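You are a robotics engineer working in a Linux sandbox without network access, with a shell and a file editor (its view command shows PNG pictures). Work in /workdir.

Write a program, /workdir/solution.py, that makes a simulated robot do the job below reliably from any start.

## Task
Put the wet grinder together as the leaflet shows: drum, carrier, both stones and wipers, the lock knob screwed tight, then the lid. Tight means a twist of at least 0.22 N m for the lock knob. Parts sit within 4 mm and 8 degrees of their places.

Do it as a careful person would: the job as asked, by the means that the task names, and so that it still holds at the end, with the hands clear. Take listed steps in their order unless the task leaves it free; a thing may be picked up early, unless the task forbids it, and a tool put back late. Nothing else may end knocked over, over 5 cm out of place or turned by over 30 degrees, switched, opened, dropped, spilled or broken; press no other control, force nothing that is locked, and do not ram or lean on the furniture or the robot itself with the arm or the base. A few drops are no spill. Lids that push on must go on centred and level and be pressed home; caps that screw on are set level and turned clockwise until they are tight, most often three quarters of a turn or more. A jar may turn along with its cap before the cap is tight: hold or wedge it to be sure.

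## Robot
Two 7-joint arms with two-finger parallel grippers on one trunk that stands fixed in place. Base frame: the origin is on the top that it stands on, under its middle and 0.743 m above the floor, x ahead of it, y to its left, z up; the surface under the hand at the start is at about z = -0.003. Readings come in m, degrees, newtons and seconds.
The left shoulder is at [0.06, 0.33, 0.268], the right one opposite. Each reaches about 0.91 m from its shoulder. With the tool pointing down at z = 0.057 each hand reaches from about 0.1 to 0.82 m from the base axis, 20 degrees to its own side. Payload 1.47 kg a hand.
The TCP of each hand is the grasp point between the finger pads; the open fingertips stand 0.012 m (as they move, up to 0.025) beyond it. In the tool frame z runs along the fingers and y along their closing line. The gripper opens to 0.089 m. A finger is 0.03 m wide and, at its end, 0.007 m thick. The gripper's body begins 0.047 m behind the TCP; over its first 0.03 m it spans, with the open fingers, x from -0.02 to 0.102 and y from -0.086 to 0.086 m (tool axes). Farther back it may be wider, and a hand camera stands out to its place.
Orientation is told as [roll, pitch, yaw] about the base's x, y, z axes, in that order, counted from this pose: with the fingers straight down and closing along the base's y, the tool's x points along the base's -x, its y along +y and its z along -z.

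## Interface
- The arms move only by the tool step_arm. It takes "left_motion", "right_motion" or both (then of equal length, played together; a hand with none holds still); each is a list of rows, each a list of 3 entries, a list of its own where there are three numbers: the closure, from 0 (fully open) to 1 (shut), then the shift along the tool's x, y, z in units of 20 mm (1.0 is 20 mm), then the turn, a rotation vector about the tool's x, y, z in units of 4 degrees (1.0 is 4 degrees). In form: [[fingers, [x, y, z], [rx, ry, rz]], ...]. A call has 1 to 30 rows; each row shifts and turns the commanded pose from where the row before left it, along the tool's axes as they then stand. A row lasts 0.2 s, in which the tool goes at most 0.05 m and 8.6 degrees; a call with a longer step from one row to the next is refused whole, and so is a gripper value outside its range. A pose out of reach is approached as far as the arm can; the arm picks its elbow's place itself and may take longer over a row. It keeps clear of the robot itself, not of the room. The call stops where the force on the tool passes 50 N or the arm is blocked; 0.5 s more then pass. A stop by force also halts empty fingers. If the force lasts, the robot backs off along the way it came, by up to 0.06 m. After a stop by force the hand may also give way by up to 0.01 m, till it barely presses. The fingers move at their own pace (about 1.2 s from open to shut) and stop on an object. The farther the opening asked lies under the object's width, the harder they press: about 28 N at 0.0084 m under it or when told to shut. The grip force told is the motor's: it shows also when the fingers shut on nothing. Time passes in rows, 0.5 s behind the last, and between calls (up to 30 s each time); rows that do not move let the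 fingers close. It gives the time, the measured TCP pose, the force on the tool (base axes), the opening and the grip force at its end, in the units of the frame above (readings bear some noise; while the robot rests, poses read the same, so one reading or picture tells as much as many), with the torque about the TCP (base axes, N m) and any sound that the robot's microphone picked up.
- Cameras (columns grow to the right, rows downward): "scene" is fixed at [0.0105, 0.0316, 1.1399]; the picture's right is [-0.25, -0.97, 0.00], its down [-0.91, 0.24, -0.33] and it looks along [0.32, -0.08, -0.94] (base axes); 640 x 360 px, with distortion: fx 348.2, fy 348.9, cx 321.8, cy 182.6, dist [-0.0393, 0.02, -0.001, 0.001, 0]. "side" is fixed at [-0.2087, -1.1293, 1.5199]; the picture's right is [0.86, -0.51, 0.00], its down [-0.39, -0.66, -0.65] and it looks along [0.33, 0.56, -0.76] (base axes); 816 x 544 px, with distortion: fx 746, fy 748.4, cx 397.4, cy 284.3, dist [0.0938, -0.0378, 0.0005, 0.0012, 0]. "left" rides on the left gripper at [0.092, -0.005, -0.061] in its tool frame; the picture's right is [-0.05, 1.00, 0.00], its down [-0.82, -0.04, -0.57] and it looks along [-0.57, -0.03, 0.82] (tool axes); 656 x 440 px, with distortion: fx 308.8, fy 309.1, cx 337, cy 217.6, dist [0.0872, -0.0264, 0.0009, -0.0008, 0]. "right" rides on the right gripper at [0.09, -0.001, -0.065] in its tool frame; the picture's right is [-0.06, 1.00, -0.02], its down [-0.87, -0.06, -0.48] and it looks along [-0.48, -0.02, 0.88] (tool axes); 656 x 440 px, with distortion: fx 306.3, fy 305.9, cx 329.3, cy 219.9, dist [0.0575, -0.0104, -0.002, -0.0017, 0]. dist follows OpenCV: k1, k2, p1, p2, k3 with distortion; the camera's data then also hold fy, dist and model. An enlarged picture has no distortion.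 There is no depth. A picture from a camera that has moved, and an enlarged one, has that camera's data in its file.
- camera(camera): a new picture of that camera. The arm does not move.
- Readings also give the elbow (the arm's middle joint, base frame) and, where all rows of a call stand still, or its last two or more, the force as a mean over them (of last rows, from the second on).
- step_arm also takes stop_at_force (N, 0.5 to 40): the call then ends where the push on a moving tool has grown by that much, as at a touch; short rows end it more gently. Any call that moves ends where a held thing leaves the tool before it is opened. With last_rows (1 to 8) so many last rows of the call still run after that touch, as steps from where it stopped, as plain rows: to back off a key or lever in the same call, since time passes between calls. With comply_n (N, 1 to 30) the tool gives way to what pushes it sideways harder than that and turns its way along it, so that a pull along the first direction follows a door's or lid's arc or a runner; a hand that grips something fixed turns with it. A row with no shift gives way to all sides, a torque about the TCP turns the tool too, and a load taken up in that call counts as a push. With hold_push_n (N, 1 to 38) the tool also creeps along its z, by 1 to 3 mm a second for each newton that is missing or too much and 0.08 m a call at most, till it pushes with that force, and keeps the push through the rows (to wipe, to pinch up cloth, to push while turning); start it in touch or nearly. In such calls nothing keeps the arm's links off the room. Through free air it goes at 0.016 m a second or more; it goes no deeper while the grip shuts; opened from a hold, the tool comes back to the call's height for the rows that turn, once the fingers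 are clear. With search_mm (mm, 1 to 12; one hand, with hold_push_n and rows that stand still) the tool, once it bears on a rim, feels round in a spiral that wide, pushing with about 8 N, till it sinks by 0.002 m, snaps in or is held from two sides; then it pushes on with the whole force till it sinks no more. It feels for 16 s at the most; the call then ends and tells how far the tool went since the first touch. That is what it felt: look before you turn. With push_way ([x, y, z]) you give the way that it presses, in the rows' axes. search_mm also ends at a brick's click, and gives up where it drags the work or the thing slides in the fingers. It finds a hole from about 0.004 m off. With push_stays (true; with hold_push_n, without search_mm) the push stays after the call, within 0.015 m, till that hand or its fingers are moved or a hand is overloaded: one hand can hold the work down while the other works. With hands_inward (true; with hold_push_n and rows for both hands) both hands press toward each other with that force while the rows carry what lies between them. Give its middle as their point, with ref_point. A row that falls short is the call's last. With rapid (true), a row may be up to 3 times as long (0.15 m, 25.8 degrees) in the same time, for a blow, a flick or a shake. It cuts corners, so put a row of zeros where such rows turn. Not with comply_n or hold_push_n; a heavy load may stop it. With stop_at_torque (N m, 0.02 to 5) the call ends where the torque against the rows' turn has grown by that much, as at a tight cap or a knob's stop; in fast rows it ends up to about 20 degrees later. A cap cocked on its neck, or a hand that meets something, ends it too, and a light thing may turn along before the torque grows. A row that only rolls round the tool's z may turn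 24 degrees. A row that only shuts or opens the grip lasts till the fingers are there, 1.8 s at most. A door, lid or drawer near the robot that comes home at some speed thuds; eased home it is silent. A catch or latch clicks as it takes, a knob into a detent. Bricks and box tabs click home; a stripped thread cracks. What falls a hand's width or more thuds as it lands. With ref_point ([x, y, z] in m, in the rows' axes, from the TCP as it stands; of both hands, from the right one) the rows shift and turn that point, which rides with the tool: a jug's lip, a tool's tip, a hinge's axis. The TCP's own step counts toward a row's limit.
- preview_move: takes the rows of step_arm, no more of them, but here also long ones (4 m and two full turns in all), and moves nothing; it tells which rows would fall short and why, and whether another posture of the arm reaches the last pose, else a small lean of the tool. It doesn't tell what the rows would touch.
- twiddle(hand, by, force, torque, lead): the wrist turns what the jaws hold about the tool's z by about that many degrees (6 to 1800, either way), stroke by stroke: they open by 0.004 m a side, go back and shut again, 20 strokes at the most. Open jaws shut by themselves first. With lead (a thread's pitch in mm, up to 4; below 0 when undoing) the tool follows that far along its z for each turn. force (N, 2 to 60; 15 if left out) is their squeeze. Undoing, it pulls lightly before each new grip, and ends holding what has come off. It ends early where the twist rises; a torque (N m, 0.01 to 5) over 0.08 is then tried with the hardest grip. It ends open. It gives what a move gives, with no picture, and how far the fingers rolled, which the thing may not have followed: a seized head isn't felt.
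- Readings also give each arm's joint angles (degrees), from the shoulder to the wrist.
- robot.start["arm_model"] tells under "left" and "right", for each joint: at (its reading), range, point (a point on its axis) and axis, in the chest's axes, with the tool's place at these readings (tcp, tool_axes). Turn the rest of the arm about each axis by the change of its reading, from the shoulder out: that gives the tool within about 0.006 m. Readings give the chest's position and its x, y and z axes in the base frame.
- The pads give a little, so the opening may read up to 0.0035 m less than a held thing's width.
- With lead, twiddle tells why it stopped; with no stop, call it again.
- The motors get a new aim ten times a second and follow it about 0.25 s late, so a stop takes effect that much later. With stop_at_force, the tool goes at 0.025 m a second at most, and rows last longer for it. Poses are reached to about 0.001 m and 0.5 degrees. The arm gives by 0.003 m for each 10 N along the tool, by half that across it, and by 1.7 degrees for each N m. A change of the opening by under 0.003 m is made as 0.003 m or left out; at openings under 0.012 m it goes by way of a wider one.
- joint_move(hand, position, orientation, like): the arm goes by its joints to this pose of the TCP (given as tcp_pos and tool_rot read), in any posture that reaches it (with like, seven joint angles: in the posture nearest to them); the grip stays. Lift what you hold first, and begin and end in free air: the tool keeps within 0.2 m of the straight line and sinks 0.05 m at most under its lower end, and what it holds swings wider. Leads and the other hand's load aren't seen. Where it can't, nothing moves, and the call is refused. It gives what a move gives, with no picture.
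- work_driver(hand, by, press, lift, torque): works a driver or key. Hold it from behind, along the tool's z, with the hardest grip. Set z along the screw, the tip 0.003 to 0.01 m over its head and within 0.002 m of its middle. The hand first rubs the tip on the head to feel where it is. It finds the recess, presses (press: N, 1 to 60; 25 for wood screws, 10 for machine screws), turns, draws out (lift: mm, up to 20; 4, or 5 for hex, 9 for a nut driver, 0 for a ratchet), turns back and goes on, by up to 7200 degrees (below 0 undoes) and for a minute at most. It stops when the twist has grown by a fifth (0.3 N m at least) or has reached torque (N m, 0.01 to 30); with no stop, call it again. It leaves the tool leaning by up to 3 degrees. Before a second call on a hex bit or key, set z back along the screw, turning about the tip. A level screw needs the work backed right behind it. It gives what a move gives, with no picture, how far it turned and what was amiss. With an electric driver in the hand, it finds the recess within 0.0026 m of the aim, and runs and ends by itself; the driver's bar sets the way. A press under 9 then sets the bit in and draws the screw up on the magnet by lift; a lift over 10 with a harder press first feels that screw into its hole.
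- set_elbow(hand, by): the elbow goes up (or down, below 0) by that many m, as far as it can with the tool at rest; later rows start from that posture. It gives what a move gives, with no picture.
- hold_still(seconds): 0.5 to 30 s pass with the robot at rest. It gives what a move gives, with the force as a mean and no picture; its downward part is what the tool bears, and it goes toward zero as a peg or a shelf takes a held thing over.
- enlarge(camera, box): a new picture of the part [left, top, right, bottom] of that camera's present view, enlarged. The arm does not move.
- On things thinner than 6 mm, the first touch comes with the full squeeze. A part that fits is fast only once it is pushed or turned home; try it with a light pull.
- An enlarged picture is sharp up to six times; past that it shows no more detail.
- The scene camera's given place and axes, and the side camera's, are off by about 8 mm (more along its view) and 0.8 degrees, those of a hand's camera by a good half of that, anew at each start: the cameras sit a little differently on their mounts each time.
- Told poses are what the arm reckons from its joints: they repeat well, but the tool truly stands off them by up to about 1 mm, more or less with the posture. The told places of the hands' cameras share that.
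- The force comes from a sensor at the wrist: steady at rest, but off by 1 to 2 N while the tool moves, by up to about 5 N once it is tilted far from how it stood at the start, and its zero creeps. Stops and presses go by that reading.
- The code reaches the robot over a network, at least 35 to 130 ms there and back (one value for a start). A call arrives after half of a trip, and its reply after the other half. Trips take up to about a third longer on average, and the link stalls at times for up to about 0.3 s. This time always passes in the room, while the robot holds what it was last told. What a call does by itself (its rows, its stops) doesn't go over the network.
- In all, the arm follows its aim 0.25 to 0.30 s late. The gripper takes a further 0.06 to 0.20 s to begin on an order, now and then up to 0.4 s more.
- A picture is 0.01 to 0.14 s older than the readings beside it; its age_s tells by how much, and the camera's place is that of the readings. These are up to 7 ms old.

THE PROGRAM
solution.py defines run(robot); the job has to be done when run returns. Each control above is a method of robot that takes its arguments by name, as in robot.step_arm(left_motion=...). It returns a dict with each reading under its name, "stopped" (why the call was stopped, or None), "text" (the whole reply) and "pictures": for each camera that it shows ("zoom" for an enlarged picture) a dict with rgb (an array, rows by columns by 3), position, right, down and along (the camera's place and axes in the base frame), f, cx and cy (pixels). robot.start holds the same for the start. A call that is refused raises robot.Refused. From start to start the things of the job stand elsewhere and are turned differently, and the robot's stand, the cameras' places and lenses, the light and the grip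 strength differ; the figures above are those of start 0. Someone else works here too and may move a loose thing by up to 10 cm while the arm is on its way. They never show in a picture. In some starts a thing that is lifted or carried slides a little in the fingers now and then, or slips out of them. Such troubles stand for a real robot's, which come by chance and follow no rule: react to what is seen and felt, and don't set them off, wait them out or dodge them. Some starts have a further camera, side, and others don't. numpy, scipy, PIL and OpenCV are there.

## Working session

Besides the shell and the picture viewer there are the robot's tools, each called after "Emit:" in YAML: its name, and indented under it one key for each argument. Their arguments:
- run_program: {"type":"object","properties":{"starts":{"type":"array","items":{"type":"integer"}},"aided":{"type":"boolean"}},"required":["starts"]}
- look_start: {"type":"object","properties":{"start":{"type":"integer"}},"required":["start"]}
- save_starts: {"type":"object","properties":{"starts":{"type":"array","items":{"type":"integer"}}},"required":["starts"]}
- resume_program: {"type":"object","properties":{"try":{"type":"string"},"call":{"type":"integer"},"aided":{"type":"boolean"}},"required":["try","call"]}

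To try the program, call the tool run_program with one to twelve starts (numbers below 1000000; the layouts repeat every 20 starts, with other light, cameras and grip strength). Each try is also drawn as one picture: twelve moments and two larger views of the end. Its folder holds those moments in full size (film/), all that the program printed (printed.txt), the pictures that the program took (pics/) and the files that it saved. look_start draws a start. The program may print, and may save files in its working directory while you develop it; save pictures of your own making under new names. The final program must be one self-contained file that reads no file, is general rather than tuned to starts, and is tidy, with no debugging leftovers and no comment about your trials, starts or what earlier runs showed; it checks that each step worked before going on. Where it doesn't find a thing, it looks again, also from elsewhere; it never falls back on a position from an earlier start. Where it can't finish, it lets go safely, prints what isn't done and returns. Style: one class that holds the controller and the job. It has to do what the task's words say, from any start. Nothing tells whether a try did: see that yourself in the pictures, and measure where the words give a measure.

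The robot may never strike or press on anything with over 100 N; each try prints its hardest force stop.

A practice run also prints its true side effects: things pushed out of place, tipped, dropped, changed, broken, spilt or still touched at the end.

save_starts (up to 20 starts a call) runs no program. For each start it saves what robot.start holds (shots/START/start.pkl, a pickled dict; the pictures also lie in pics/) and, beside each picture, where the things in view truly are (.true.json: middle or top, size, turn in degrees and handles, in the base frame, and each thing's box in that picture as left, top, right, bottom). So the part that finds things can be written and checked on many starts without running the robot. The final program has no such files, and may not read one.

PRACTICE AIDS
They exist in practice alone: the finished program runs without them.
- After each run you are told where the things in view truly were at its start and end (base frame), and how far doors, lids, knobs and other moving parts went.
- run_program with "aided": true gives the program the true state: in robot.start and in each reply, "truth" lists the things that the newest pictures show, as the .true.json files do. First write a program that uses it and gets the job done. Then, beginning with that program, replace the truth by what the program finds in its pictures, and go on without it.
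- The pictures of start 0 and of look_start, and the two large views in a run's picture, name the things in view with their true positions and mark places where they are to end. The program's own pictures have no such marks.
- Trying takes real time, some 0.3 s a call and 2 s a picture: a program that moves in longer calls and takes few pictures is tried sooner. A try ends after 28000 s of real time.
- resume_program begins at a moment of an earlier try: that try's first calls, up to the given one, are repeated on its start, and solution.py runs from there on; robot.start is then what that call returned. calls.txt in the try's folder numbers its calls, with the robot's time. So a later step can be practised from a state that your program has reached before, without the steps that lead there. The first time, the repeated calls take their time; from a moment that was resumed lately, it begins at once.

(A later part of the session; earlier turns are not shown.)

```bash
cd /workdir; cat dev/body2.py; cat dev/tail.py
```

```text
    # ------------------------------------------------------------ planning

    def seats(self, kind):
        """The free places for a kind of part, by number."""
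        taken = [thing.seat for thing in self.fitted(kind)]
        return {number: pose(rot([0, 0, heading(host.pose[:3, 0])]), apply(host.pose, self.mm(*spot)))
                for host in self.fitted(PLACES[kind].host)
                for number, spot in enumerate(PLACES[kind].seats) if number not in taken}

    def sits(self, thing, goal):
        return norm((thing.pose - goal)[:3, 3]) < 0.0035 and astray(thing.kind, thing.pose, goal) < 6

    def hover(self, T):
        return T @ shift(z=-0.06)

    def holds(self, thing):
        """The ways in which a hand might take a thing, the easiest first."""
        found = []
        for point, yaws, width, depth, cost in GRIPS[thing.kind]:
            width *= self.scale
            for yaw, lean, roll in product(yaws, range(-180, 180, 9), (0, 10, -10, 20, -20)[:5 if thing.kind == "stone" else 1]):
                at = thing.pose @ pose(facing(yaw), self.mm(*point)) @ turn(x=roll) @ turn(y=lean)
                slope = angle(at[:3, 2], -UP)
                T = at @ shift(z=self.mm(depth) * (1 - slope / 70) - fingertip(width) / 1000)
                for hand in SIDES if slope < STEEPEST else ():
                    strain = max(self.strain(hand, T), self.strain(hand, self.hover(T)))
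                    strain += 10 * max(0, norm(apply(T, [0.1, 0, -0.08])[:2] - self.shoulder[hand][:2]) - 0.5)
                    chance = self.random.uniform(0, min(max(self.tries - 2, 0), 3))
                    found.append(Bag(cost=cost + strain + abs(lean) / 20 + slope / 20 + chance, hand=hand, tool=T,
                                     width=width, awkward=cost >= AWKWARD, height=at[2, 3], gap=None))
        return sorted((hold for hold in found if hold.cost < np.inf), key=lambda hold: hold.cost)

    def clear(self, thing, hold):
        """Raises a hold off what the thing lies on and chooses the opening; tells whether the hand has room."""
        if hold.gap is None:
            hold.gap = 0
            spare = hold.height - 0.003 - apply(hold.tool, hand_model(round(hold.width)).solids[1])[:, 2].min()
            raised = (shift(z=up) @ hold.tool for up in np.arange(0, max(spare, 0.001), 0.001))
            T = next((T for T in raised if self.room(T, hold.width, thing) > 0.0015), None)
            if T is not None:
                way = [T @ shift(z=-back) for back in (0, 0.008, 0.02, 0.04)]
                way += [shift(z=up) @ self.hover(T) for up in np.arange(5) * 0.04]
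                room, gap = max((min(self.room(step, gap) for step in way), gap)
                                for gap in (min(hold.width + 16, OPEN), hold.width + 8))
                if room > 0.001 and all(self.room(shift(z=up) @ T, hold.width, thing) > 0.001 for up in (0.02, 0.05, 0.1)):
                    hold.tool, hold.gap, hold.held = T, gap, inv(T) @ thing.pose
                    hold.cost += max(0, 0.005 - room) * 500
        return hold.gap > 0

    def seating(self, kind, held, goal, near=None):
        """The tool pose that brings a part to a goal; held is the part's pose in the tool's frame.

        Where the part is round, the hand stays upright (stones) or keeps the yaw of the pose near.
        """
        T = goal @ inv(held)
        if kind == "stone":
            down = inv(goal)[:3, :3] @ T[:3, 2]
            return goal @ turn(x=-heading([-down[2], down[1]])) @ inv(held)
        if near is not None and kind in ("drum", "lid", "knob"):
            return goal @ turn(z=wrap(heading(near[:3, 1]) - heading(T[:3, 1]))) @ inv(held)
        return T

    def lowest(self, thing, T, held, width):
        """How far above pose T the hand has room to let go of a thing; None if it cannot be fitted so."""
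        if thing.kind == "knob" and (norm(held[:2, 3]) > 0.002 or angle(held[:3, 2], -UP) > 4):
            return None
        for lift in np.arange(0, self.mm(PLACES[thing.kind].slack) + 1e-4, 0.001):
            if all(self.room(shift(z=lift + more) @ T, width + 4, thing) > 0.001 for more in (0, 0.01, 0.03)):
                return lift
        return None

    def effort(self, hand, T, thing, held):
        """The strain of bringing a load down to a pose."""
        if angle(T[:3, 2], -UP) > STEEPEST:
            return np.inf
        top = shift(z=max(0, self.cruise(T, thing, held) - T[2, 3])) @ T
        return max(self.strain(hand, T), self.strain(hand, top))

    def puts(self, thing, hold):
        """The ways to fit a held thing, the easiest first."""
        found = []
        for seat, goal in () if hold.awkward else self.seats(thing.kind).items():
            for yaw in range(0, 360, 180 if PERIODS[thing.kind] == 180 else 30):
                T = self.seating(thing.kind, hold.held, goal @ turn(z=yaw))
                found.append(Bag(cost=self.effort(hold.hand, T, thing, hold.held), seat=seat, yaw=yaw, tool=T))
        for put in sorted((put for put in found if put.cost < np.inf), key=lambda put: put.cost):
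            lift = self.lowest(thing, put.tool, hold.held, hold.width)
            if lift is not None:
                put.cost += lift * 100
                yield put

    def rests(self, thing, hold):
        """The ways to set a held thing down on a free spot, the most upright first."""
        others = np.vstack([STAND.cloud] + [apply(other.pose @ sized(self.scale), MODELS[other.kind].cloud)
                                            for other in self.things if not other.hand and other is not thing])
        need = np.ptp(MODELS[thing.kind].corners, axis=0).max() * self.scale / 2 + 0.01
        free = [(norm(others[:, :2] - spot[:2]).min() - need, spot) for spot in self.spots]
        spots = sorted(((abs(norm((spot - self.shoulder[hold.hand])[:2]) - 0.33) * 5 - min(gap, 0.1) * 20, list(spot))
                        for gap, spot in free if gap > 0))[:2]
        found = []
        for lean in range(-54, 55, 6):
            T = pose(DOWN) @ turn(y=lean)
            corners = self.corners(thing, T @ hold.held)
            T = shift(*-corners.mean(0)[:2], -corners[:, 2].min()) @ T
            if apply(T, hand_model(round(hold.width)).corners)[:, 2].min() > 0.001:
                for (cost, spot), yaw in product(spots, range(0, 360, 30)):
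                    there = shift(*spot) @ turn(z=yaw) @ T
                    cost += 2 + tilt(thing.kind, T @ hold.held) / 4 + self.effort(hold.hand, there, thing, hold.held)
                    found.append(Bag(cost=cost, seat=None, tool=there))
        for rest in sorted((rest for rest in found if rest.cost < np.inf), key=lambda rest: rest.cost)[:40]:
            way = [self.hover(rest.tool), *(shift(z=up) @ rest.tool for up in (0.002, 0.05, 0.1, 0.15))]
            if all(self.room(step, hold.width + 8, thing) > 0.002 for step in way):
                yield rest

    def reachable(self, thing, hold, options):
        """The first of a few ways to put a held thing that the arm can go."""
        return next((put for put in islice(options(thing, hold), 3)
                     if self.reaches(hold.hand, [put.tool], thing, hold.held)), None)

    def plan(self, things):
        """Chooses one of the things and a hold by which it can be fitted or, failing that, set down better."""
        holds = sorted(((thing, hold) for thing in things for hold in self.holds(thing)), key=lambda pair: pair[1].cost)
        for options in (self.puts, self.rests):
            ways = []
            for thing, hold in holds:
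                if len(ways) >= 10 and hold.cost > min(way.cost for way in ways):
                    break
                if self.clear(thing, hold):
                    ways += [Bag(cost=hold.cost + put.cost, thing=thing, hold=hold) for put in islice(options(thing, hold), 1)]
            for way in sorted(ways, key=lambda way: way.cost)[:15]:
                thing, hold = way.thing, way.hold
                if (self.reaches(hold.hand, [self.hover(hold.tool), hold.tool], thing, hold.held)
                        and self.reachable(thing, hold, options)):
                    note("plan", thing.kind, hold.hand, options.__name__, way.cost, hold.width, hold.gap, self.polar(hold.hand, hold.tool))
                    return thing, hold
        raise self.lost(things[0], "cannot be taken where it lies")

    # ------------------------------------------------------------ checking

    def measure(self, hand, thing, spread, points=None):
        """Takes a thing's pose anew from a hand's picture; tells whether it is about where it was."""
        view = self.look(hand, self.corners(thing) if points is None else points)
        T, share = self.refine(thing, [view], thing.pose, spread, 5)
        show(self, [view], thing, T, "measure", share)
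        if share > 0.55:
            thing.pose = T
        return share > 0.55

    def holding(self, thing):
        return self.gap(thing.hand) > thing.hold.width / 2

    def measure_hold(self, thing):
        """Measures how a thing lies in the fingers; tells whether the picture agrees with any such hold."""
        if not self.holding(thing):
            raise self.lost(thing, "slipped out of the fingers")
        tool, view = self.tool(thing.hand), self.look(thing.hand, self.corners(thing))
        pads = shift(z=0.015)
        starts = [pads @ nudge([x, 0, z, 0, pitch, 0]) @ inv(pads) @ thing.pose
                  for x, z, pitch in product((0, -6, 6), (0, 7), (0, -12, 12))]
        starts += [thing.pose @ turn(z=30)] * (thing.kind == "knob")
        best, most = None, 0
        for number, start in enumerate(starts):
            spread = [3, 0.3, 3, 0.5, 5, 5 if thing.kind == "knob" else 0.5]
            T, share = self.refine(thing, [view], tool @ start, spread, 5, tool[:3, :3])
            if share > most + (0.04 if number else 0):
                best, most = T, share
            if most > 0.8:
                break
        show(self, [view], thing, tool @ thing.pose if best is None else best, "hold", most)
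        if most > 0.55:
            thing.pose = thing.hold.held = inv(tool) @ best
        return most > 0.55

    def feel_stone(self, hand, goal):
        """Whether the shut fingers find the top of a stone where it belongs."""
        self.grip(hand, 0)

        def over():
            return apply(self.tool(hand), hand_model(0).corners)[:, 2].min() - goal[2, 3] - self.mm(23.1)

        start = self.tool(hand)
        touched = self.move(hand, shift(z=-over() - 0.005) @ start, 0.002, stop_at_force=3)
        off = over()
        note("felt", touched, off * 1000)
        self.move(hand, start, 0.008)
        return bool(touched) and abs(off) < 0.0035

    def review(self):
        """Checks from two sides that everything that the lid will cover is in its place."""
        views = self.inspect(self.fitted("knob")[0].pose[:3, 3], self.mm(85))
        for kind in ("drum", "carrier", "wiper", "knob") if views else ():
            for thing in self.fitted(kind):
                T, share = self.refine(thing, views, thing.pose, [2, 2, 2, 1, 1, 15 if kind == "knob" else 2], 4)
                show(self, views, thing, T, "review", share)
                host = self.fitted(PLACES[kind].host)[0].pose
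                if share < 0.5 or norm(T[:3, 3] - apply(host, self.mm(*PLACES[kind].seats[thing.seat]))) > 0.0035:
                    raise self.lost(thing, "is not in its place")
                thing.pose = T

    # ------------------------------------------------------------ handling

    def pick(self, thing, hold):
        hand = hold.hand
        self.grip(hand, hold.gap)
        self.travel(hand, self.hover(hold.tool))
        if not self.measure(hand, thing, [3, 3, 0.4, 0.3, 0.3, 3]):
            raise self.lost(thing, "is no longer where it was")
        T = thing.pose @ inv(hold.held)
        self.settle(hand, self.hover(T))
        self.move(hand, T, 0.004, stop_at_force=5)
        if norm((self.tool(hand) - T)[:3, 3]) < 0.004:
            self.grip(hand, 0)
            self.play(hand, [self.tool(hand)] * 2)
            thing.hand, thing.hold, thing.pose = hand, hold, inv(self.tool(hand)) @ thing.pose
            note("grip", self.gap(hand), hold.width, self.now[hand + "_gripper_force"], self.now[hand + "_contact_force"])
            if abs(self.gap(hand) - hold.width) < 6.5 and self.measure_hold(thing):
                return
            self.grip(hand, hold.gap)
        self.forget(thing)
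        self.move(hand, self.hover(self.tool(hand)), 0.008)
        raise RuntimeError(f"the fingers missed the {thing.kind}")

    def lift(self, thing):
        hand = thing.hand
        stopped = self.move(hand, shift(z=0.04) @ self.tool(hand), 0.006, stop_at_force=30)
        note("lifted", self.gap(hand), self.now[hand + "_contact_force"], stopped)
        if not self.holding(thing):
            raise self.lost(thing, "slipped out of the fingers")
        if stopped:
            self.let_go(thing)
            raise RuntimeError(f"the {thing.kind} is caught")

    def let_go(self, thing):
        """Opens, draws back and forgets the thing, which may settle anyhow."""
        hand = thing.hand
        self.forget(thing)
        self.grip(hand, thing.hold.gap)
        self.move(hand, self.hover(self.tool(hand)), 0.008)

    def set_down(self, thing):
        rest = self.reachable(thing, thing.hold, self.rests)
        T = rest.tool if rest else thing.hold.tool
        note("set down", thing.kind, rest and rest.cost, tilt(thing.kind, T @ thing.pose), self.polar(thing.hand, T))
        self.travel(thing.hand, shift(z=0.04) @ T)
        self.move(thing.hand, shift(z=-0.01) @ T, 0.003, stop_at_force=4)
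        self.let_go(thing)

    def lower(self, thing, put, search):
        """One try at bringing a thing down into its place; gives the goal if it went in or left the fingers."""
        hand, kind, place = thing.hand, thing.kind, PLACES[thing.kind]
        if not self.measure_hold(thing):
            thing.hold.awkward = True
            raise RuntimeError(f"the {kind} has shifted in the fingers")
        host = self.fitted(place.host)[0]
        if kind == "knob":
            thread = apply(host.pose @ sized(self.scale), MODELS["base"].solids[3])
            self.measure(hand, host, [1.5, 1.5, 0.1, 0.01, 0.01, 0.01], thread)
        elif place.host != "base":
            self.measure(hand, host, [1.5, 1.5, 0.3, 0.5, 0.5, 2])
        goal = self.seats(kind)[put.seat] @ turn(z=put.yaw)
        T = self.seating(kind, thing.pose, goal, put.tool)
        lift = self.lowest(thing, T, thing.pose, thing.hold.width)
        if lift is None:
            thing.hold.awkward = self.tries > 2
            raise RuntimeError(f"the {kind} cannot be fitted as it is held")
        top, bottom = T[2, 3] + self.mm(place.entry) + 0.012, T[2, 3] + (lift or -0.003)

        def level(z):
            return shift(z=z - self.tool(hand)[2, 3]) @ self.tool(hand)

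        def done():
            return not self.holding(thing) or self.tool(hand)[2, 3] - T[2, 3] < self.mm(place.taken)

        self.settle(hand, shift(z=top - T[2, 3]) @ T)
        stopped = self.move(hand, shift(z=bottom - T[2, 3]) @ T, 0.002, stop_at_force=6)
        note("lowered", kind, lift, stopped, (inv(goal) @ self.where(thing))[:3, 3] * 1000, self.now[hand + "_contact_force"], self.now[hand + "_moment"])
        if search and not done():
            self.play(hand, [self.tool(hand)] * 2, hold_push_n=8, search_mm=4, push_way=list(-self.tool(hand)[2, :3]))
            note("searched", self.now["text"][:300])
            if not done():
                self.move(hand, level(bottom), 0.002, stop_at_force=6)
            note("lowered", kind, (inv(goal) @ self.where(thing))[:3, 3] * 1000, self.now[hand + "_contact_force"])
        if done():
            return goal
        self.move(hand, level(top), 0.005, stop_at_force=30)
        return None

    def tighten(self, hand):
        """Turns the knob in the fingers till it takes the full twist."""
        for _ in range(8):
            reply = self.call("twiddle", hand=hand, by=1800, lead=PITCH, torque=TORQUE)
            note("twiddle", reply["fingers rolled"], reply["stopped"], self.tool(hand)[2, 3] * 1000)
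            if reply["stopped"]:
                return "rose to the torque" in reply["stopped"]
        return False

    def secure(self, thing, seat, goal):
        """Screws or presses a thing home, lets go and checks that it sits."""
        hand, kind, fast = thing.hand, thing.kind, True
        gripped = self.holding(thing)
        if kind == "knob":
            fast = gripped and self.tighten(hand)
        elif kind == "lid":
            fast = gripped and not self.play(hand, [self.tool(hand)] * 8, hold_push_n=25)
            note("pressed", (inv(goal) @ self.where(thing))[:3, 3] * 1000, self.now[hand + "_contact_force"])
        thing.pose, thing.hand, thing.seat = goal, None, seat
        if gripped:
            self.grip(hand, thing.hold.width + 4)
        self.move(hand, shift(z=0.04) @ self.tool(hand), 0.005)
        felt = kind == "stone" and self.feel_stone(hand, goal)
        self.move(hand, shift(z=0.04) @ self.tool(hand))
        self.grip(hand, OPEN)
        if kind == "knob":
            thing.pose = goal @ turn(z=heading((inv(goal) @ self.tool(hand))[:3, 0]))
        seen = self.measure(hand, thing, [2, 2, 2, 1, 1, 10 if kind == "knob" else 2]) and norm((thing.pose - goal)[:3, 3]) < 0.0035
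        if kind == "stone":
            thing.pose, seen = goal, felt
        if not (fast and seen):
            raise self.lost(thing, "did not go home")

    def on_thread(self, thing):
        """Whether the thing is the knob and already sits on the shaft."""
        seat = self.seats("knob").get(0)
        off = (self.where(thing) - seat)[:3, 3]
        return thing.kind == "knob" and norm(off[:2]) < 0.003 and off[2] < self.mm(PLACES["knob"].taken)

    def install(self, kind):
        """Takes a part, unless one is held already, and fits it or sets it down so that it can be fitted."""
        thing = next((thing for thing in self.things if thing.hand), None)
        if thing is None:
            if kind == "lid":
                self.review()
            thing, hold = self.plan([thing for thing in self.known(kind) if thing.seat is None])
            self.pick(thing, hold)
            if kind == "knob" and self.on_thread(thing):
                return self.secure(thing, 0, self.seats(kind)[0])
            self.lift(thing)
        put = self.reachable(thing, thing.hold, self.puts)
        if put is None:
            return self.set_down(thing)
        self.travel(thing.hand, shift(z=self.mm(PLACES[thing.kind].entry) + 0.012) @ put.tool)
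        for attempt in range(3):
            goal = self.lower(thing, put, attempt > 0 and thing.kind != "stone")
            if goal is not None:
                return self.secure(thing, put.seat, goal)
        thing.hold.awkward = True
        raise RuntimeError(f"the {thing.kind} does not go in")

    # ------------------------------------------------------------ the order of work

    def to_do(self):
        return [kind for number, kind in enumerate(ORDER) if len(self.fitted(kind)) <= ORDER[:number].count(kind)]

    def assemble(self):
        """Fits the parts in their order, trying again after a mishap."""
        fewest = len(ORDER)
        while self.to_do() and self.tries < PATIENCE:
            self.tries += 1
            try:
                self.survey()
                if self.to_do():
                    self.install(self.to_do()[0])
            except (RuntimeError, self.robot.Refused) as mishap:
                print(f"Trying again: {mishap}")
                note("MISHAP", str(mishap))
                self.things = [thing for thing in self.things if not thing.hand or self.holding(thing)]
            if len(self.to_do()) < fewest:
                fewest, self.tries = len(self.to_do()), 0

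    def run(self):
        try:
            self.assemble()
        except LookupError as problem:
            print(f"Giving up: {problem}")
        for hand in SIDES:
            try:
                if self.load(hand):
                    self.set_down(self.load(hand))
                self.park(hand)
            except (RuntimeError, self.robot.Refused) as problem:
                print(f"The {hand} hand is not put away: {problem}")
        print(f"Not fitted: {', '.join(self.to_do())}" if self.to_do() else "The grinder is assembled.")


def run(robot):
    Grinder(robot).run()


# ---- dev tail
import pickle,time
np.set_printoptions(suppress=True,linewidth=200,precision=2)
COUNT=[0,0]
def note(*a): print('[%d]'%COUNT[1],*[round(float(x),4) if isinstance(x,(float,np.floating)) else x[:75] if isinstance(x,str) and x.startswith('stopped in') else x for x in a],file=open('log.txt','a'))
def show(g,views,thing,T,tag,share):
    ims=[]
    for view in views[:2]:
        im=(255*(view.rgb/255.)**0.7).astype(np.uint8)[...,::-1].copy()
        for p in outline(view,MODELS[thing.kind],inv(g.eye(view))@T@sized(g.scale))[1]: cv2.circle(im,(int(p[0]*16),int(p[1]*16)),10,(0,255,0),-1,cv2.LINE_AA,4)
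        ims.append(cv2.resize(im[::-1,::-1],(656,440)))
    im=np.hstack(ims); cv2.putText(im,'%s %s %.2f'%(tag,thing.kind,share),(5,22),0,.8,(0,255,255),2)
    cv2.imwrite('v%03d_%s_%s.jpg'%(COUNT[0],tag,thing.kind),im)
    if thing.pose is None: d=np.r_[T[:3,3]*1000,tilt(thing.kind,T),heading(T[:3,0])]
    else:
        W=g.where(thing); A=g.tool(thing.hand)[:3,:3] if thing.hand else np.eye(3); d=np.r_[A.T@(T-W)[:3,3]*1000,A.T@rotvec(T@inv(W))]
    note('v%03d'%COUNT[0],tag,thing.kind,'share %.2f'%share,d); COUNT[0]+=1
    if share<0.7 or tag=='rejected' or (tag=='found' and tilt(thing.kind,T)>10):
        for v in views: v.image=None; v.screens=[]
        pickle.dump(dict(views=views,T=T,thing=thing,state={k:v for k,v in vars(g).items() if k not in('robot','lens','now')},now={k:v for k,v in g.now.items() if k!='pictures'}),open('d%03d.pkl'%(COUNT[0]-1),'wb'))
        for v in views: v.image=cv2.GaussianBlur(np.sqrt(v.rgb.astype(np.float32)/255),(0,0),0.8)
_call=Grinder.call
def call(self,control,**k):
    r=_call(self,control,**k)
    for key in r:
        if ('sound' in key or 'heard' in key) and r[key]: note('SOUND',r[key])
    if control=='step_arm' and r['stopped'] and 'stop_at_force' not in k: note('STOP',r['stopped'])
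    return r
Grinder.call=call
class Counted:
    def __init__(s,r): s._r=r
    def __getattr__(s,k):
        f=getattr(s._r,k)
        if k in('start','Refused'): return f
        def g(**a): COUNT[1]+=1; return f(**a)
        return g
_install=Grinder.install
def install(self,kind):
    pickle.dump({k:v for k,v in vars(self).items() if k not in('robot','lens','now')},open('state%04d.pkl'%COUNT[1],'wb'))
    note('== install',kind,'try',self.tries,'cpu %.0f'%time.process_time()); return _install(self,kind)
Grinder.install=install
def setup(g): pass
def run(robot):
    import traceback
    t=time.time(); g=Grinder(Counted(robot))
    try: setup(g); g.run()
    except Exception:
        note('EXC',traceback.format_exc()[-900:]); print('EXC',traceback.format_exc()[-300:])
    note('real',time.time()-t,'cpu',time.process_time())
```

```bash
cd /workdir; sed -n 300,322p dev/body.py; cat dev/off.py; ls runs; ls runs/012_start0 | head -100
```

```text
        ray = mount[:3, :3] @ rot([5, 0, 0]) @ UP
        pitch = rot([0, np.degrees(np.arctan2(-ray[0], ray[2])) - slant, 0])
        at = np.array(target, float)
        for _ in range(8):
            R = rot([0, 0, heading(at - self.shoulder[hand]) + yaw]) @ pitch @ DOWN
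            T = pose(R, target - R @ (mount[:3, 3] + ray * distance))
            at = (at + T[:3, 3]) / 2
        return T

    def visit(self, hand, T):
        """Goes to a pose if it is in reach."""
        if self.strain(hand, T) == np.inf or not self.reaches(hand, [T]):
            return False
        self.travel(hand, T)
        if self.closure[hand]:
            self.grip(hand, OPEN)
        return True

    def look(self, hand, points=None):
        """A picture from a hand, enlarged round some points if they are given."""
        size = np.array(self.lens[hand].rgb.shape[1::-1])
        middle = half = size / 2
        if points is not None:
# offline harness: builds the module from the dev files and gives a Grinder without a robot
import pickle,glob,sys,time
src=''.join(open('/workdir/dev/'+f).read() for f in ('core.py','shapes.py','body.py','body2.py'))
exec(compile(src,'sol','exec'))
np.set_printoptions(suppress=True,linewidth=180,precision=2)
LOG=[]
def note(*a): LOG.append(a)
def show(*a): pass
RUNS=sorted(glob.glob('../runs/009_start*'))+sorted(glob.glob('../runs/008_start*'))
CAL=pickle.load(open('cal.pkl','rb'))
NAMES={'base':'wet grinder base','drum':'grinder drum','lid':'grinder lid','carrier':'roller carrier','knob':'lock knob','stone':'roller stone','wiper':'batter wiper','holder':'roller holder'}
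def load(run):
    D=pickle.load(open(run+'/data.pkl','rb')); V=[]
    for e in D['views']:
        p=dict(e['pic']);p['rgb']=cv2.imdecode(p['rgb'],1)
        if 'dist' in p and np.any(p['dist']):
            K=np.array([[p['f'],0,p['cx']-.5],[0,p['fy'],p['cy']-.5],[0,0,1]]);K2=K.copy();K2[1,1]=p['f']
            mx,my=cv2.initUndistortRectifyMap(K,np.array(p['dist']),None,K2,p['rgb'].shape[1::-1],cv2.CV_32F)
            p['rgb']=cv2.remap(p['rgb'],mx,my,cv2.INTER_LINEAR,borderMode=cv2.BORDER_REPLICATE)
        v=make_view(p); v.hand=e['hand'];v.name=e['name'];v.gap=e['gap']*1000; v.tool=v.told@inv(D['mount'][v.hand]); V.append(v)
    g=Grinder.__new__(Grinder); g.mount=D['mount']; he,B,s=CAL[run]
    g.error={h:nudge(he[h]) for h in he}; g.scale=s; g.table=B[2,3]; g.things=[]
    g.shoulder={'left':np.array([.06,.33,.268]),'right':np.array([.06,-.33,.268])}
    T={}
    for kind,name in NAMES.items():
        T[kind]=[pose(rot([0,0,t['yaw']]),[*t['centre'][:2],{'stone':t['centre'][2],'wiper':t['foot_top_z'][1]}.get(kind,g.table)]) for t in D['truth'].get(name,[])]
    T['base']=[B]
    return g,V,T
def draw(g,v,items):
    im=(255*(v.rgb/255.)**0.7).astype(np.uint8)[...,::-1].copy()
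    for kind,T in items:
        for p in outline(v,MODELS[kind],inv(g.eye(v))@T@sized(g.scale))[1]: cv2.circle(im,(int(p[0]*16),int(p[1]*16)),10,(0,255,0),-1,cv2.LINE_AA,4)
    return im
def tile(ims,cols,out='m.png',sc=1,flip=True):
    ims=[cv2.resize(i[::-1,::-1] if flip else i,None,fx=sc,fy=sc,interpolation=cv2.INTER_AREA) for i in ims]
    h=max(i.shape[0] for i in ims);w=max(i.shape[1] for i in ims)
    W=np.zeros(((len(ims)+cols-1)//cols*h,cols*w,3),np.uint8)
    for k,i in enumerate(ims): W[(k//cols)*h:(k//cols)*h+i.shape[0],(k%cols)*w:(k%cols)*w+i.shape[1]]=i if i.ndim==3 else i[...,None]
    cv2.imwrite(out,W)
002_start0
003_start0
004_start0
005_start0
006_start0
007_start27
007_start32
008_start27
008_start32
009_start40
009_start41
009_start43
009_start44
009_start45
009_start46
009_start49
009_start51
009_start52
009_start59
010_start0
011_start1
011_start2
011_start3
011_start4
011_start5
011_start7
011_start8
011_start9
012_start0
012_start3
012_start5
012_start9
calls.txt
d008.pkl
d048.pkl
d049.pkl
d050.pkl
d051.pkl
d052.pkl
d053.pkl
d054.pkl
d055.pkl
film
film.png
log.txt
pics
printed.txt
solution.py
state0115.pkl
state0151.pkl
state0189.pkl
state0232.pkl
state0265.pkl
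state0297.pkl
state0326.pkl
state0354.pkl
state0387.pkl
v000_found_drum.jpg
v001_found_lid.jpg
v002_found_carrier.jpg
v003_found_knob.jpg
v004_found_stone.jpg
v005_found_stone.jpg
v006_found_wiper.jpg
v007_found_wiper.jpg
v008_found_holder.jpg
v009_measure_drum.jpg
v010_hold_drum.jpg
v011_hold_drum.jpg
v012_hold_drum.jpg
v013_measure_drum.jpg
v014_measure_carrier.jpg
v015_hold_carrier.jpg
v016_hold_carrier.jpg
v017_hold_carrier.jpg
v018_measure_carrier.jpg
v019_measure_stone.jpg
v020_hold_stone.jpg
v021_found_stone.jpg
v022_measure_stone.jpg
v023_hold_stone.jpg
v024_hold_stone.jpg
v025_measure_carrier.jpg
v026_measure_stone.jpg
v027_measure_stone.jpg
v028_hold_stone.jpg
v029_hold_stone.jpg
v030_measure_carrier.jpg
v031_measure_stone.jpg
v032_measure_wiper.jpg
v033_hold_wiper.jpg
v034_hold_wiper.jpg
v035_measure_carrier.jpg
v036_measure_wiper.jpg
v037_measure_wiper.jpg
v038_hold_wiper.jpg
v039_hold_wiper.jpg
v040_measure_carrier.jpg
v041_measure_wiper.jpg
v042_measure_knob.jpg
v043_hold_knob.jpg
v044_hold_knob.jpg
v045_measure_base.jpg
v046_measure_knob.jpg
v047_review_drum.jpg
v048_review_carrier.jpg
v049_rejected_carrier.jpg
v050_rejected_carrier.jpg
v051_rejected_carrier.jpg
v052_rejected_carrier.jpg
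v053_rejected_carrier.jpg
v054_rejected_carrier.jpg
v055_rejected_carrier.jpg
```

```bash
cd /workdir; grep -v "guess\|blob" runs/012_start9/log.txt | cut -c1-190
```

```text
[59] calibrated [ 1.68  0.05 -9.29 -0.73  0.25  0.05 -0.05 -2.14 -9.05  0.19  0.1   0.65 -2.54 -8.72  1.91 -0.39  4.46] [0.93 0.94 0.92 0.93 0.96 0.97 0.89 0.94 0.97 0.87 0.98 0.93 1.   0.89
[66] v000 found drum share 0.87 [549.89 271.91  -8.87   0.05  -0.16]
[73] v001 rejected lid share 0.13 [ 228.61 -332.81   48.37  148.74  173.88]
[80] v002 found lid share 0.89 [ 401.24 -285.94   -9.13    0.25    1.18]
[88] v003 found carrier share 0.83 [ 222.37 -174.07   -8.55    0.18   75.75]
[95] v004 found knob share 0.87 [ 206.85 -327.89   -8.31    0.66   47.31]
[102] v005 found stone share 0.78 [326.14 272.49  30.01   0.07   5.99]
[109] v006 found stone share 0.84 [316.29 363.84  29.88   0.19   6.18]
[117] v007 found wiper share 0.81 [289.33 457.81  98.01   0.67  94.65]
[125] v008 found wiper share 0.72 [288.64 505.72  98.24   0.4   98.13]
[125] v009 found holder share 0.21 [0. 0. 0. 0. 0. 0.]
[125] == install drum try 1 cpu 14
[127] plan drum left puts 0.1043 24.9335 40.9335 [  0.49  -6.76   0.08 276.6    0.    -0.  ]
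[131] v010 measure drum share 0.81 [-0.11  0.55 -0.6  -0.26  0.06 -2.32]
[138] grip 24.8 24.9335 27.9 [1.5, -0.2, 0.1]
[139] v011 hold drum share 0.78 [ 0.1   0.01 -0.47 -0.03  0.01 -0.  ]
[140] lifted 24.8 [0.1, -0.4, -12.4] None
[144] v012 hold drum share 0.71 [ 0.02  0.54  7.31 -0.32 -0.44 -0.11]
[151] lowered drum 0.0 stopped in row 10 (left hand): the force on the tool changed by as much as  [-1.05  0.32  0.61] [-0.2, -0.1, -11.2] [0.1, -0.01, 0.0]
[156] v013 measure drum share 0.80 [ 0.62  0.73  0.26 -0.    0.14  1.11]
[156] == install carrier try 1 cpu 18
[158] plan carrier left puts 0.3752 27.0771 43.0771 [  0.53 -72.16   0.09  57.91   0.     0.  ]
[162] v014 measure carrier share 0.92 [ 0.1   1.59 -0.42 -0.1   0.05 -0.  ]
[169] grip 27.3 27.0771 27.8 [-0.3, -0.1, 0.7]
[170] v015 hold carrier share 0.88 [ 0.44  0.3  -0.42 -0.02  0.07  0.27]
[171] lifted 27.3 [-0.1, -0.5, -1.9] None
[175] v016 hold carrier share 0.78 [ 0.03  0.58  0.22 -0.25 -0.06  0.01]
[181] lowered carrier 0.0 stopped in row 30 (left hand): the force on the tool changed by as much as  [-0.1  -0.08  0.17] [0.2, -0.3, -1.8] [0.05, 0.01, -0.01]
[186] v017 measure carrier share 0.70 [ 0.79 -0.02 -0.11  0.03  0.01 -0.17]
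[186] == install stone try 1 cpu 22
[188] plan stone left puts 0.9183 52.1233 68.1233 [  0.26   7.52   0.05 178.65   0.    -0.  ]
[191] v018 measure stone share 0.93 [ 0.25  0.12 -0.39 -0.   -0.09 -0.04]
[198] grip 52.5 52.1233 28.1 [0.0, 0.1, 0.1]
[199] v019 hold stone share 0.90 [ 0.09  0.3   0.21 -0.    0.46  0.22]
[200] lifted 52.5 [0.4, -0.4, -3.4] None
[204] v020 hold stone share 0.88 [ 0.68 -0.51  0.08  0.    0.15  0.01]
[205] v021 measure carrier share 0.73 [-0.3  -0.05 -0.17 -0.31  0.24  0.13]
[212] lowered stone 0.0 stopped in row 3 (left hand): the force on the tool changed by as much as w [-1.41  0.18  0.62] [-0.2, -0.5, -2.6] [0.11, 0.0, 0.0]
[216] felt stopped in row 5 (left hand): the force on the tool changed by as much as w 0.517
[220] v022 measure stone share 0.92 [ 0.91  1.44  1.37 -0.14  0.01  0.37]
[220] == install stone try 1 cpu 24
[222] plan stone left puts 0.0437 52.1233 68.1233 [  0.27 -12.2    0.05 198.19  -0.     0.  ]
[226] v023 measure stone share 0.92 [ 0.53 -0.15 -0.51 -0.01 -0.09  0.07]
[233] grip 52.5 52.1233 27.8 [0.1, -0.8, -0.3]
[234] v024 hold stone share 0.90 [-0.05  0.39  0.17 -0.    0.65  0.05]
[235] lifted 52.5 [0.2, -0.9, -3.3] None
[239] v025 hold stone share 0.91 [ 0.57  0.1   0.14  0.01 -0.24 -0.02]
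[240] v026 measure carrier share 0.78 [-0.06  0.54  0.11  0.19 -0.32  0.35]
[247] lowered stone 0.0 stopped in row 3 (left hand): the force on the tool changed by as much as w [-1.1   0.22  1.06] [0.0, -0.8, -2.4] [0.16, 0.03, -0.01]
[251] felt stopped in row 6 (left hand): the force on the tool changed by as much as w 0.6502
[255] v027 measure stone share 0.91 [-0.87  0.4   2.23 -0.4   0.1   1.13]
[255] == install wiper try 1 cpu 26
[257] plan wiper left puts 0.0005 14.5539 30.5539 [  0.26  29.14   0.11 155.51  -0.     0.  ]
[261] v028 measure wiper share 0.99 [ 0.01 -0.54 -0.36 -0.01 -0.02 -0.82]
[268] grip 14.5 14.5539 27.6 [0.4, -0.5, -0.3]
[269] v029 hold wiper share 0.99 [-0.62  0.28  1.07  0.37 -1.01  0.52]
[270] lifted 14.5 [0.4, -0.8, -0.5] None
[273] v030 hold wiper share 0.96 [ 0.46 -0.07 -0.37 -0.13  0.19 -0.55]
[274] v031 measure carrier share 0.69 [-0.02 -0.41  0.07  0.13  0.29  0.25]
[281] lowered wiper 0.0 None [-0.87 -0.51 -4.08] [-4.0, 2.3, 0.9] [0.19, 0.11, 0.04]
[286] v032 measure wiper share 0.95 [ 0.45 -1.14 -2.86 -0.12 -0.28 -0.12]
[286] == install wiper try 1 cpu 27
[288] plan wiper left puts 0.001 14.5539 30.5539 [  0.29  37.56   0.11 150.57   0.    -0.  ]
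[291] v033 measure wiper share 0.96 [ 0.58 -0.49 -0.33  0.03 -0.02  0.35]
[298] grip 14.5 14.5539 27.8 [0.3, -0.7, -0.3]
[299] v034 hold wiper share 0.94 [-1.26  0.26  1.89  0.38 -0.92  0.32]
[300] lifted 14.5 [0.3, -0.5, -0.6] None
[304] v035 hold wiper share 0.91 [ 1.    0.25 -0.69 -0.14  0.28 -0.31]
[305] v036 measure carrier share 0.34 [-0.41  0.22  0.31  0.1  -0.    0.02]
[310] lowered wiper 0.0 stopped in row 28 (left hand): the force on the tool changed by as much as  [ 0.55  0.55 63.39] [-1.8, 0.4, 1.1] [0.22, 0.18, 0.01]
[315] v037 measure wiper share 0.86 [-0.79  0.4   0.58 -0.06  0.1  -0.06]
[315] == install knob try 1 cpu 28
[317] plan knob left puts 2.3576 33.8463 49.8463 [  0.67 -77.43   0.02 304.73   0.    -0.  ]
[320] v038 measure knob share 0.99 [-0.13  1.41 -0.12  0.01  0.01  0.01]
[327] grip 33.2 33.8463 28.2 [0.3, -0.6, -0.2]
[328] v039 hold knob share 1.00 [ 0.49 -0.02 -0.34  0.02  0.49  0.28]
[329] lifted 33.2 [0.0, -0.7, -0.6] None
[332] v040 hold knob share 1.00 [ 1.64  0.01  2.01  0.06  2.33 -0.25]
[333] v041 measure base share 0.93 [ 0.67 -0.19 -0.    0.    0.   -0.  ]
[333] MISHAP the knob cannot be fitted as it is held
[333] == install knob try 2 cpu 34
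[334] set down knob 0.814 2.6321 [  0.36   5.66   0.03 174.34   0.     0.  ]
[362] v042 found knob share 0.94 [418.65 364.86  -9.45   1.06   0.17]
[362] == install knob try 3 cpu 35
[364] plan knob left puts 0.3411 33.8463 49.8463 [ 0.36  5.55  0.02 54.62  0.    0.  ]
[368] v043 measure knob share 1.00 [-0.57  0.63 -0.25 -0.04 -0.    0.31]
[375] grip 33.6 33.8463 27.7 [-0.2, -0.7, -0.3]
[376] v044 hold knob share 1.00 [-0.41  0.05  0.36  0.03 -0.58  0.4 ]
[377] lifted 33.6 [-0.1, -0.6, -0.6] None
[380] v045 hold knob share 0.98 [ 0.67  0.05 -0.35  0.01  0.68 -0.12]
[381] v046 measure base share 0.93 [ 0.27  0.16 -0.   -0.    0.   -0.  ]
[386] lowered knob 0.0 stopped in row 21 (left hand): the force on the tool changed by as much as  [0.29 0.27 9.72] [-0.1, -0.7, 0.2] [0.15, -0.04, 0.0]
[387] twiddle 1130.0 None 217.4
[388] twiddle 900.0 None 215.9
[389] twiddle 411.0 the twist at the wrist rose to the torque asked for 215.6
[394] v047 measure knob share 1.00 [-0.76 -0.19  1.22  0.01 -0.14 -1.28]
[394] == install lid try 1 cpu 42
[401] v048 review drum share 0.90 [ 0.06 -0.32  0.53 -0.15 -0.12 -0.08]
[401] v049 review carrier share 0.53 [-0.31  0.11  0.67 -0.08 -0.32  0.18]
[401] v050 review wiper share 0.82 [-0.74  0.54  3.05  0.09  0.63  0.19]
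[401] v051 review wiper share 0.85 [-0.44 -0.08  0.25  0.07  0.02 -0.  ]
[401] v052 review knob share 0.81 [ 0.01  0.14  0.61  0.06  0.25 -2.13]
[404] plan lid right puts 0.1405 25.6104 41.6104 [  0.34   7.36   0.05 173.82  -0.    -0.  ]
[407] v053 measure lid share 0.93 [ 0.28  0.9   0.11 -0.07 -0.11  0.24]
[414] grip 24.4 25.6104 27.7 [0.1, -0.2, -0.1]
[415] v054 hold lid share 0.93 [-0.05  0.82  0.12 -0.08 -0.08  0.04]
[416] lifted 24.4 [-0.2, -0.4, -1.2] None
[419] v055 hold lid share 0.87 [-0.1  -0.03  0.22  0.17 -0.19  0.06]
[420] v056 measure drum share 0.55 [ 0.11 -0.3   0.46 -0.03  0.06  0.25]
[425] lowered lid 0.0 None [ 0.17 -0.64 -1.6 ] [0.0, -0.4, 1.6] [0.05, 0.0, -0.03]
[426] pressed [ 2.52 -0.59 -1.6 ] [-4.6, -8.4, 23.7]
[431] v057 measure lid share 0.91 [ 0.42  0.23 -1.14 -0.01 -0.05 -0.07]
[433] real 977.2753 cpu 44.8728
```

```bash
cd /workdir; grep -v "guess\|blob" runs/012_start3/log.txt | grep -v " grip \| lifted " | cut -c1-170 | sed 's/stopped in row \([0-9]*\) ([a-z]* hand): the force on the tool changed by as much as w\?/F\1/'
```

```text
[60] calibrated [-1.   -2.76 -9.22 -0.12  0.01 -0.79  3.47 -1.18  3.2   0.07 -0.01  0.17  5.23 -3.26  6.46  2.01 -0.45] [0.95 0.93 0.9  0.97 0.97 0.96 0.93 0.94 0.98 0.94
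[68] v000 found drum share 0.77 [531.47 356.91  -3.56   0.06   1.12]
[76] v001 found lid share 0.96 [ 443.3  -284.95   -4.14    0.26   -2.04]
[83] v002 found carrier share 0.92 [ 203.08 -152.38   -3.74    0.11   96.03]
[90] v003 found knob share 0.93 [ 218.93 -294.64   -4.12    0.1    18.51]
[98] v004 found stone share 0.84 [323.64 322.66  32.87   0.2  168.81]
[104] v005 found stone share 0.85 [340.3  408.7   33.22   0.56 168.69]
[111] v006 found wiper share 0.75 [354.48 478.85  98.11   1.07  79.5 ]
[117] v007 found wiper share 0.82 [348.38 513.47  97.51   0.06  87.9 ]
[117] v008 found holder share 0.94 [ 0.  0.  0. -0.  0. -0.]
[117] == install drum try 1 cpu 11
[119] plan drum left puts 0.0713 23.7617 39.7617 [  0.47   3.25   0.08 267.86  -0.     0.  ]
[122] v009 measure drum share 0.79 [ 0.23 -0.39 -0.58 -0.07  0.01  0.02]
[130] v010 hold drum share 0.76 [ 0.15  0.27  0.32 -0.02 -0.02  0.04]
[135] v011 hold drum share 0.77 [ 0.16  0.19  0.03 -0.26  0.28 -0.  ]
[142] lowered drum 0.0 F6 [-0.15 -1.8   0.92] [1.0, -0.7, -9.0] [-0.04, 0.01, 0.01]
[147] v012 measure drum share 0.80 [-0.86  0.58  0.53 -0.04  0.1  -0.43]
[147] == install carrier try 1 cpu 15
[149] plan carrier left puts 0.123 25.8046 41.8046 [  0.5  -73.48   0.09  79.51  -0.     0.  ]
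[153] v013 measure carrier share 0.94 [ 1.03  0.09 -0.55 -0.01  0.03 -0.06]
[161] v014 hold carrier share 0.92 [-0.26  0.15  0.11  0.01 -0.   -0.  ]
[166] v015 hold carrier share 0.85 [ 0.23  0.43 -0.14 -0.1  -0.05  0.06]
[172] lowered carrier 0.0 F25 [-0.53  0.81  7.02] [-0.4, 0.1, 0.6] [0.0, 0.01, 0.01]
[174] v016 hold carrier share 0.82 [-0.63 -0.53  7.09  0.3  -0.17  0.07]
[180] lowered carrier 0.0 F28 [ 0.39  0.03 -0.07] [-0.3, 0.1, 0.2] [0.0, 0.02, 0.0]
[185] v017 measure carrier share 0.72 [ 0.11 -0.69  0.28  0.03  0.16 -0.16]
[185] == install stone try 1 cpu 17
[187] plan stone left puts 1.524 49.6738 65.6738 [  0.26  -1.62   0.05 170.42   0.    -0.  ]
[190] v018 measure stone share 0.95 [ 0.16  0.37 -0.54 -0.   -0.05  0.07]
[198] v019 hold stone share 0.92 [-0.04 -0.09  0.26  0.01  0.14  0.12]
[199] MISHAP the stone slipped out of the fingers
[201] STOP stopped in row 3 (left hand): the held thing left the tool; the commanded p
[201] MISHAP the left hand did not arrive: stopped in row 3 (left hand): the held thing left the tool; the commanded pose is now the measured one
[224] v020 found stone share 0.84 [325.66 322.12  32.84   0.16 168.08]
[224] == install stone try 3 cpu 21
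[226] plan stone left puts 1.6877 49.6738 65.6738 [  0.27  -1.72   0.05 169.8    0.    -0.  ]
[230] v021 measure stone share 0.95 [ 0.13  0.26 -0.4  -0.01 -0.08  0.01]
[238] v022 hold stone share 0.97 [-0.23 -0.19  0.46 -0.01  0.08  0.23]
[242] v023 hold stone share 0.91 [ 0.19 -0.16  0.14 -0.    0.31 -0.05]
[243] v024 measure carrier share 0.67 [-0.03 -0.23 -0.27  0.13 -0.   -0.17]
[243] MISHAP the stone cannot be fitted as it is held
[243] == install stone try 4 cpu 23
[244] set down stone 0.8291 0.2698 [  0.47   3.24   0.04 176.76   0.     0.  ]
[272] v025 found stone share 0.81 [532.33 356.21  20.5    0.34   0.15]
[272] == install stone try 5 cpu 24
[274] plan stone left puts 2.1434 49.6738 65.6738 [  0.29  15.09   0.05 153.6    8.96  -4.45]
[278] v026 measure stone share 0.97 [ 0.23  0.11 -0.63 -0.   -0.02  0.17]
[286] v027 hold stone share 0.98 [-0.18  0.    0.6   0.    0.27 -0.06]
[290] v028 hold stone share 0.91 [ 0.27  0.07  0.28 -0.    0.16  0.02]
[291] v029 measure carrier share 0.72 [ 0.34  0.19 -0.18 -0.29  0.13  0.33]
[297] lowered stone 0.014 None [ 0.25  0.59 13.73] [0.1, -0.1, -2.5] [0.02, 0.02, 0.01]
[301] felt F15 0.2618
[305] v030 measure stone share 0.94 [-0.72  0.15  1.28 -0.18  0.13  0.06]
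[305] == install stone try 1 cpu 27
[307] plan stone left puts 2.708 49.6738 65.6738 [  0.47   3.18   0.04 176.97  -0.48  -8.99]
[310] v031 measure stone share 0.96 [ 0.3   0.21 -0.31  0.   -0.08 -0.03]
[318] v032 hold stone share 0.97 [-0.53 -0.1   0.81 -0.02  0.13 -0.08]
[322] v033 hold stone share 0.96 [ 0.14 -0.32 -0.09 -0.01 -0.04 -0.01]
[323] v034 measure carrier share 0.61 [-0.57 -0.24  0.01  0.31  0.03 -0.37]
[329] lowered stone 0.005 None [ 1.72 -0.23  2.97] [0.6, -0.3, -1.5] [-0.04, 0.05, 0.02]
[333] felt F7 0.4991
[337] v035 measure stone share 0.96 [ 0.77  1.6   0.91  0.25 -0.11 -0.26]
[337] == install wiper try 1 cpu 30
[339] plan wiper left puts 1.7879 13.87 21.87 [  0.33  26.8    0.11 142.7   -0.     0.  ]
[342] v036 measure wiper share 1.00 [ 0.4   0.57 -0.18 -0.14 -0.01 -0.75]
[350] v037 hold wiper share 0.90 [-1.13  0.26  1.43 -0.12 -0.19  0.46]
[354] v038 hold wiper share 0.90 [-0.33  0.23  0.49  0.12 -0.73  0.19]
[355] v039 measure carrier share 0.68 [-1.09  0.54  0.29 -0.11  0.37 -1.15]
[360] lowered wiper 0.0 F28 [-0.23  0.24 57.8 ] [-2.5, -0.2, -0.5] [0.02, 0.26, 0.0]
[365] v040 measure wiper share 1.00 [-0.26 -2.12 -1.37  0.07 -0.03  2.33]
[365] == install wiper try 1 cpu 32
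[367] plan wiper left puts 0.0595 13.87 29.87 [  0.34  32.45   0.11 145.45   0.     0.  ]
[370] v041 measure wiper share 0.96 [ 0.45  0.22 -0.14 -0.03 -0.01 -0.53]
[378] v042 hold wiper share 0.92 [-0.89  0.23  1.31 -0.1  -1.02  0.49]
[382] v043 hold wiper share 0.90 [ 0.46  0.08 -0.8   0.03 -0.1   0.12]
[383] v044 measure carrier share 0.71 [ 3.61 -0.07  0.39 -0.14 -0.66  2.72]
[388] lowered wiper 0.0 F26 [-0.45  0.55 62.01] [-2.0, 0.2, 1.1] [-0.01, 0.17, 0.0]
[393] v045 measure wiper share 1.00 [-1.17 -0.04 -0.43  0.19  0.05  0.06]
[393] == install knob try 1 cpu 33
[395] plan knob left puts 1.8017 32.2557 48.2557 [  0.64 -75.73   0.03  34.24   0.     0.  ]
[399] v046 measure knob share 0.99 [ 0.71 -0.45 -0.29  0.02  0.01 -0.2 ]
[407] v047 hold knob share 1.00 [ 0.03 -0.34  0.65 -0.17 -0.27 -0.22]
[412] v048 hold knob share 0.99 [ 0.48  0.01 -0.42 -0.02  0.35  0.55]
[413] v049 measure base share 0.86 [ 0.44 -0.32 -0.    0.    0.    0.  ]
[418] lowered knob 0.0 F18 [ 0.24 -0.38 10.64] [0.3, 0.1, -0.2] [-0.01, 0.05, 0.0]
[419] twiddle 1080.0 None 213.1
[420] twiddle 900.0 None 210.5
[421] twiddle 618.0 the twist at the wrist rose to the torque asked for 208.4
[426] v050 measure knob share 1.00 [ 0.11  0.07  1.37 -0.12  0.08 -0.96]
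[426] == install lid try 1 cpu 41
[433] v051 review drum share 0.82 [-0.07 -0.11  0.63  0.03 -0.    0.06]
[433] v052 review carrier share 0.55 [-2.83  0.38  0.47  0.08  0.16 -0.51]
[433] v053 review wiper share 0.89 [-0.61  0.51  0.6  -0.02  0.25 -0.48]
[433] v054 review wiper share 0.97 [-1.3  -0.11  0.05 -0.18 -0.12  0.18]
[433] v055 review knob share 0.92 [-0.55  0.17  0.26 -0.28  0.09 -2.5 ]
[436] plan lid right puts 0.3155 24.4068 40.4068 [  0.39   6.69   0.06 171.27   0.    -0.  ]
[439] v056 measure lid share 0.96 [-0.05 -0.03 -0.8   0.03  0.01 -0.02]
[447] v057 hold lid share 0.93 [-0.22 -0.22  0.35 -0.01 -0.05  0.02]
[451] v058 hold lid share 0.88 [ 0.08 -0.01 -0.39 -0.02 -0.07  0.03]
[452] v059 measure drum share 0.52 [-0.5  -0.   -0.69 -0.04  0.06 -0.16]
[457] lowered lid 0.0 None [ 0.17 -0.25 -1.95] [-0.7, -0.9, 2.7] [-0.09, -0.05, -0.05]
[458] pressed [ 1.99  0.53 -2.24] [-4.6, -5.1, 23.0]
[463] v060 measure lid share 0.91 [ 1.67  1.08 -1.93 -0.    0.04  0.59]
[465] real 1042.7565 cpu 43.2643
```

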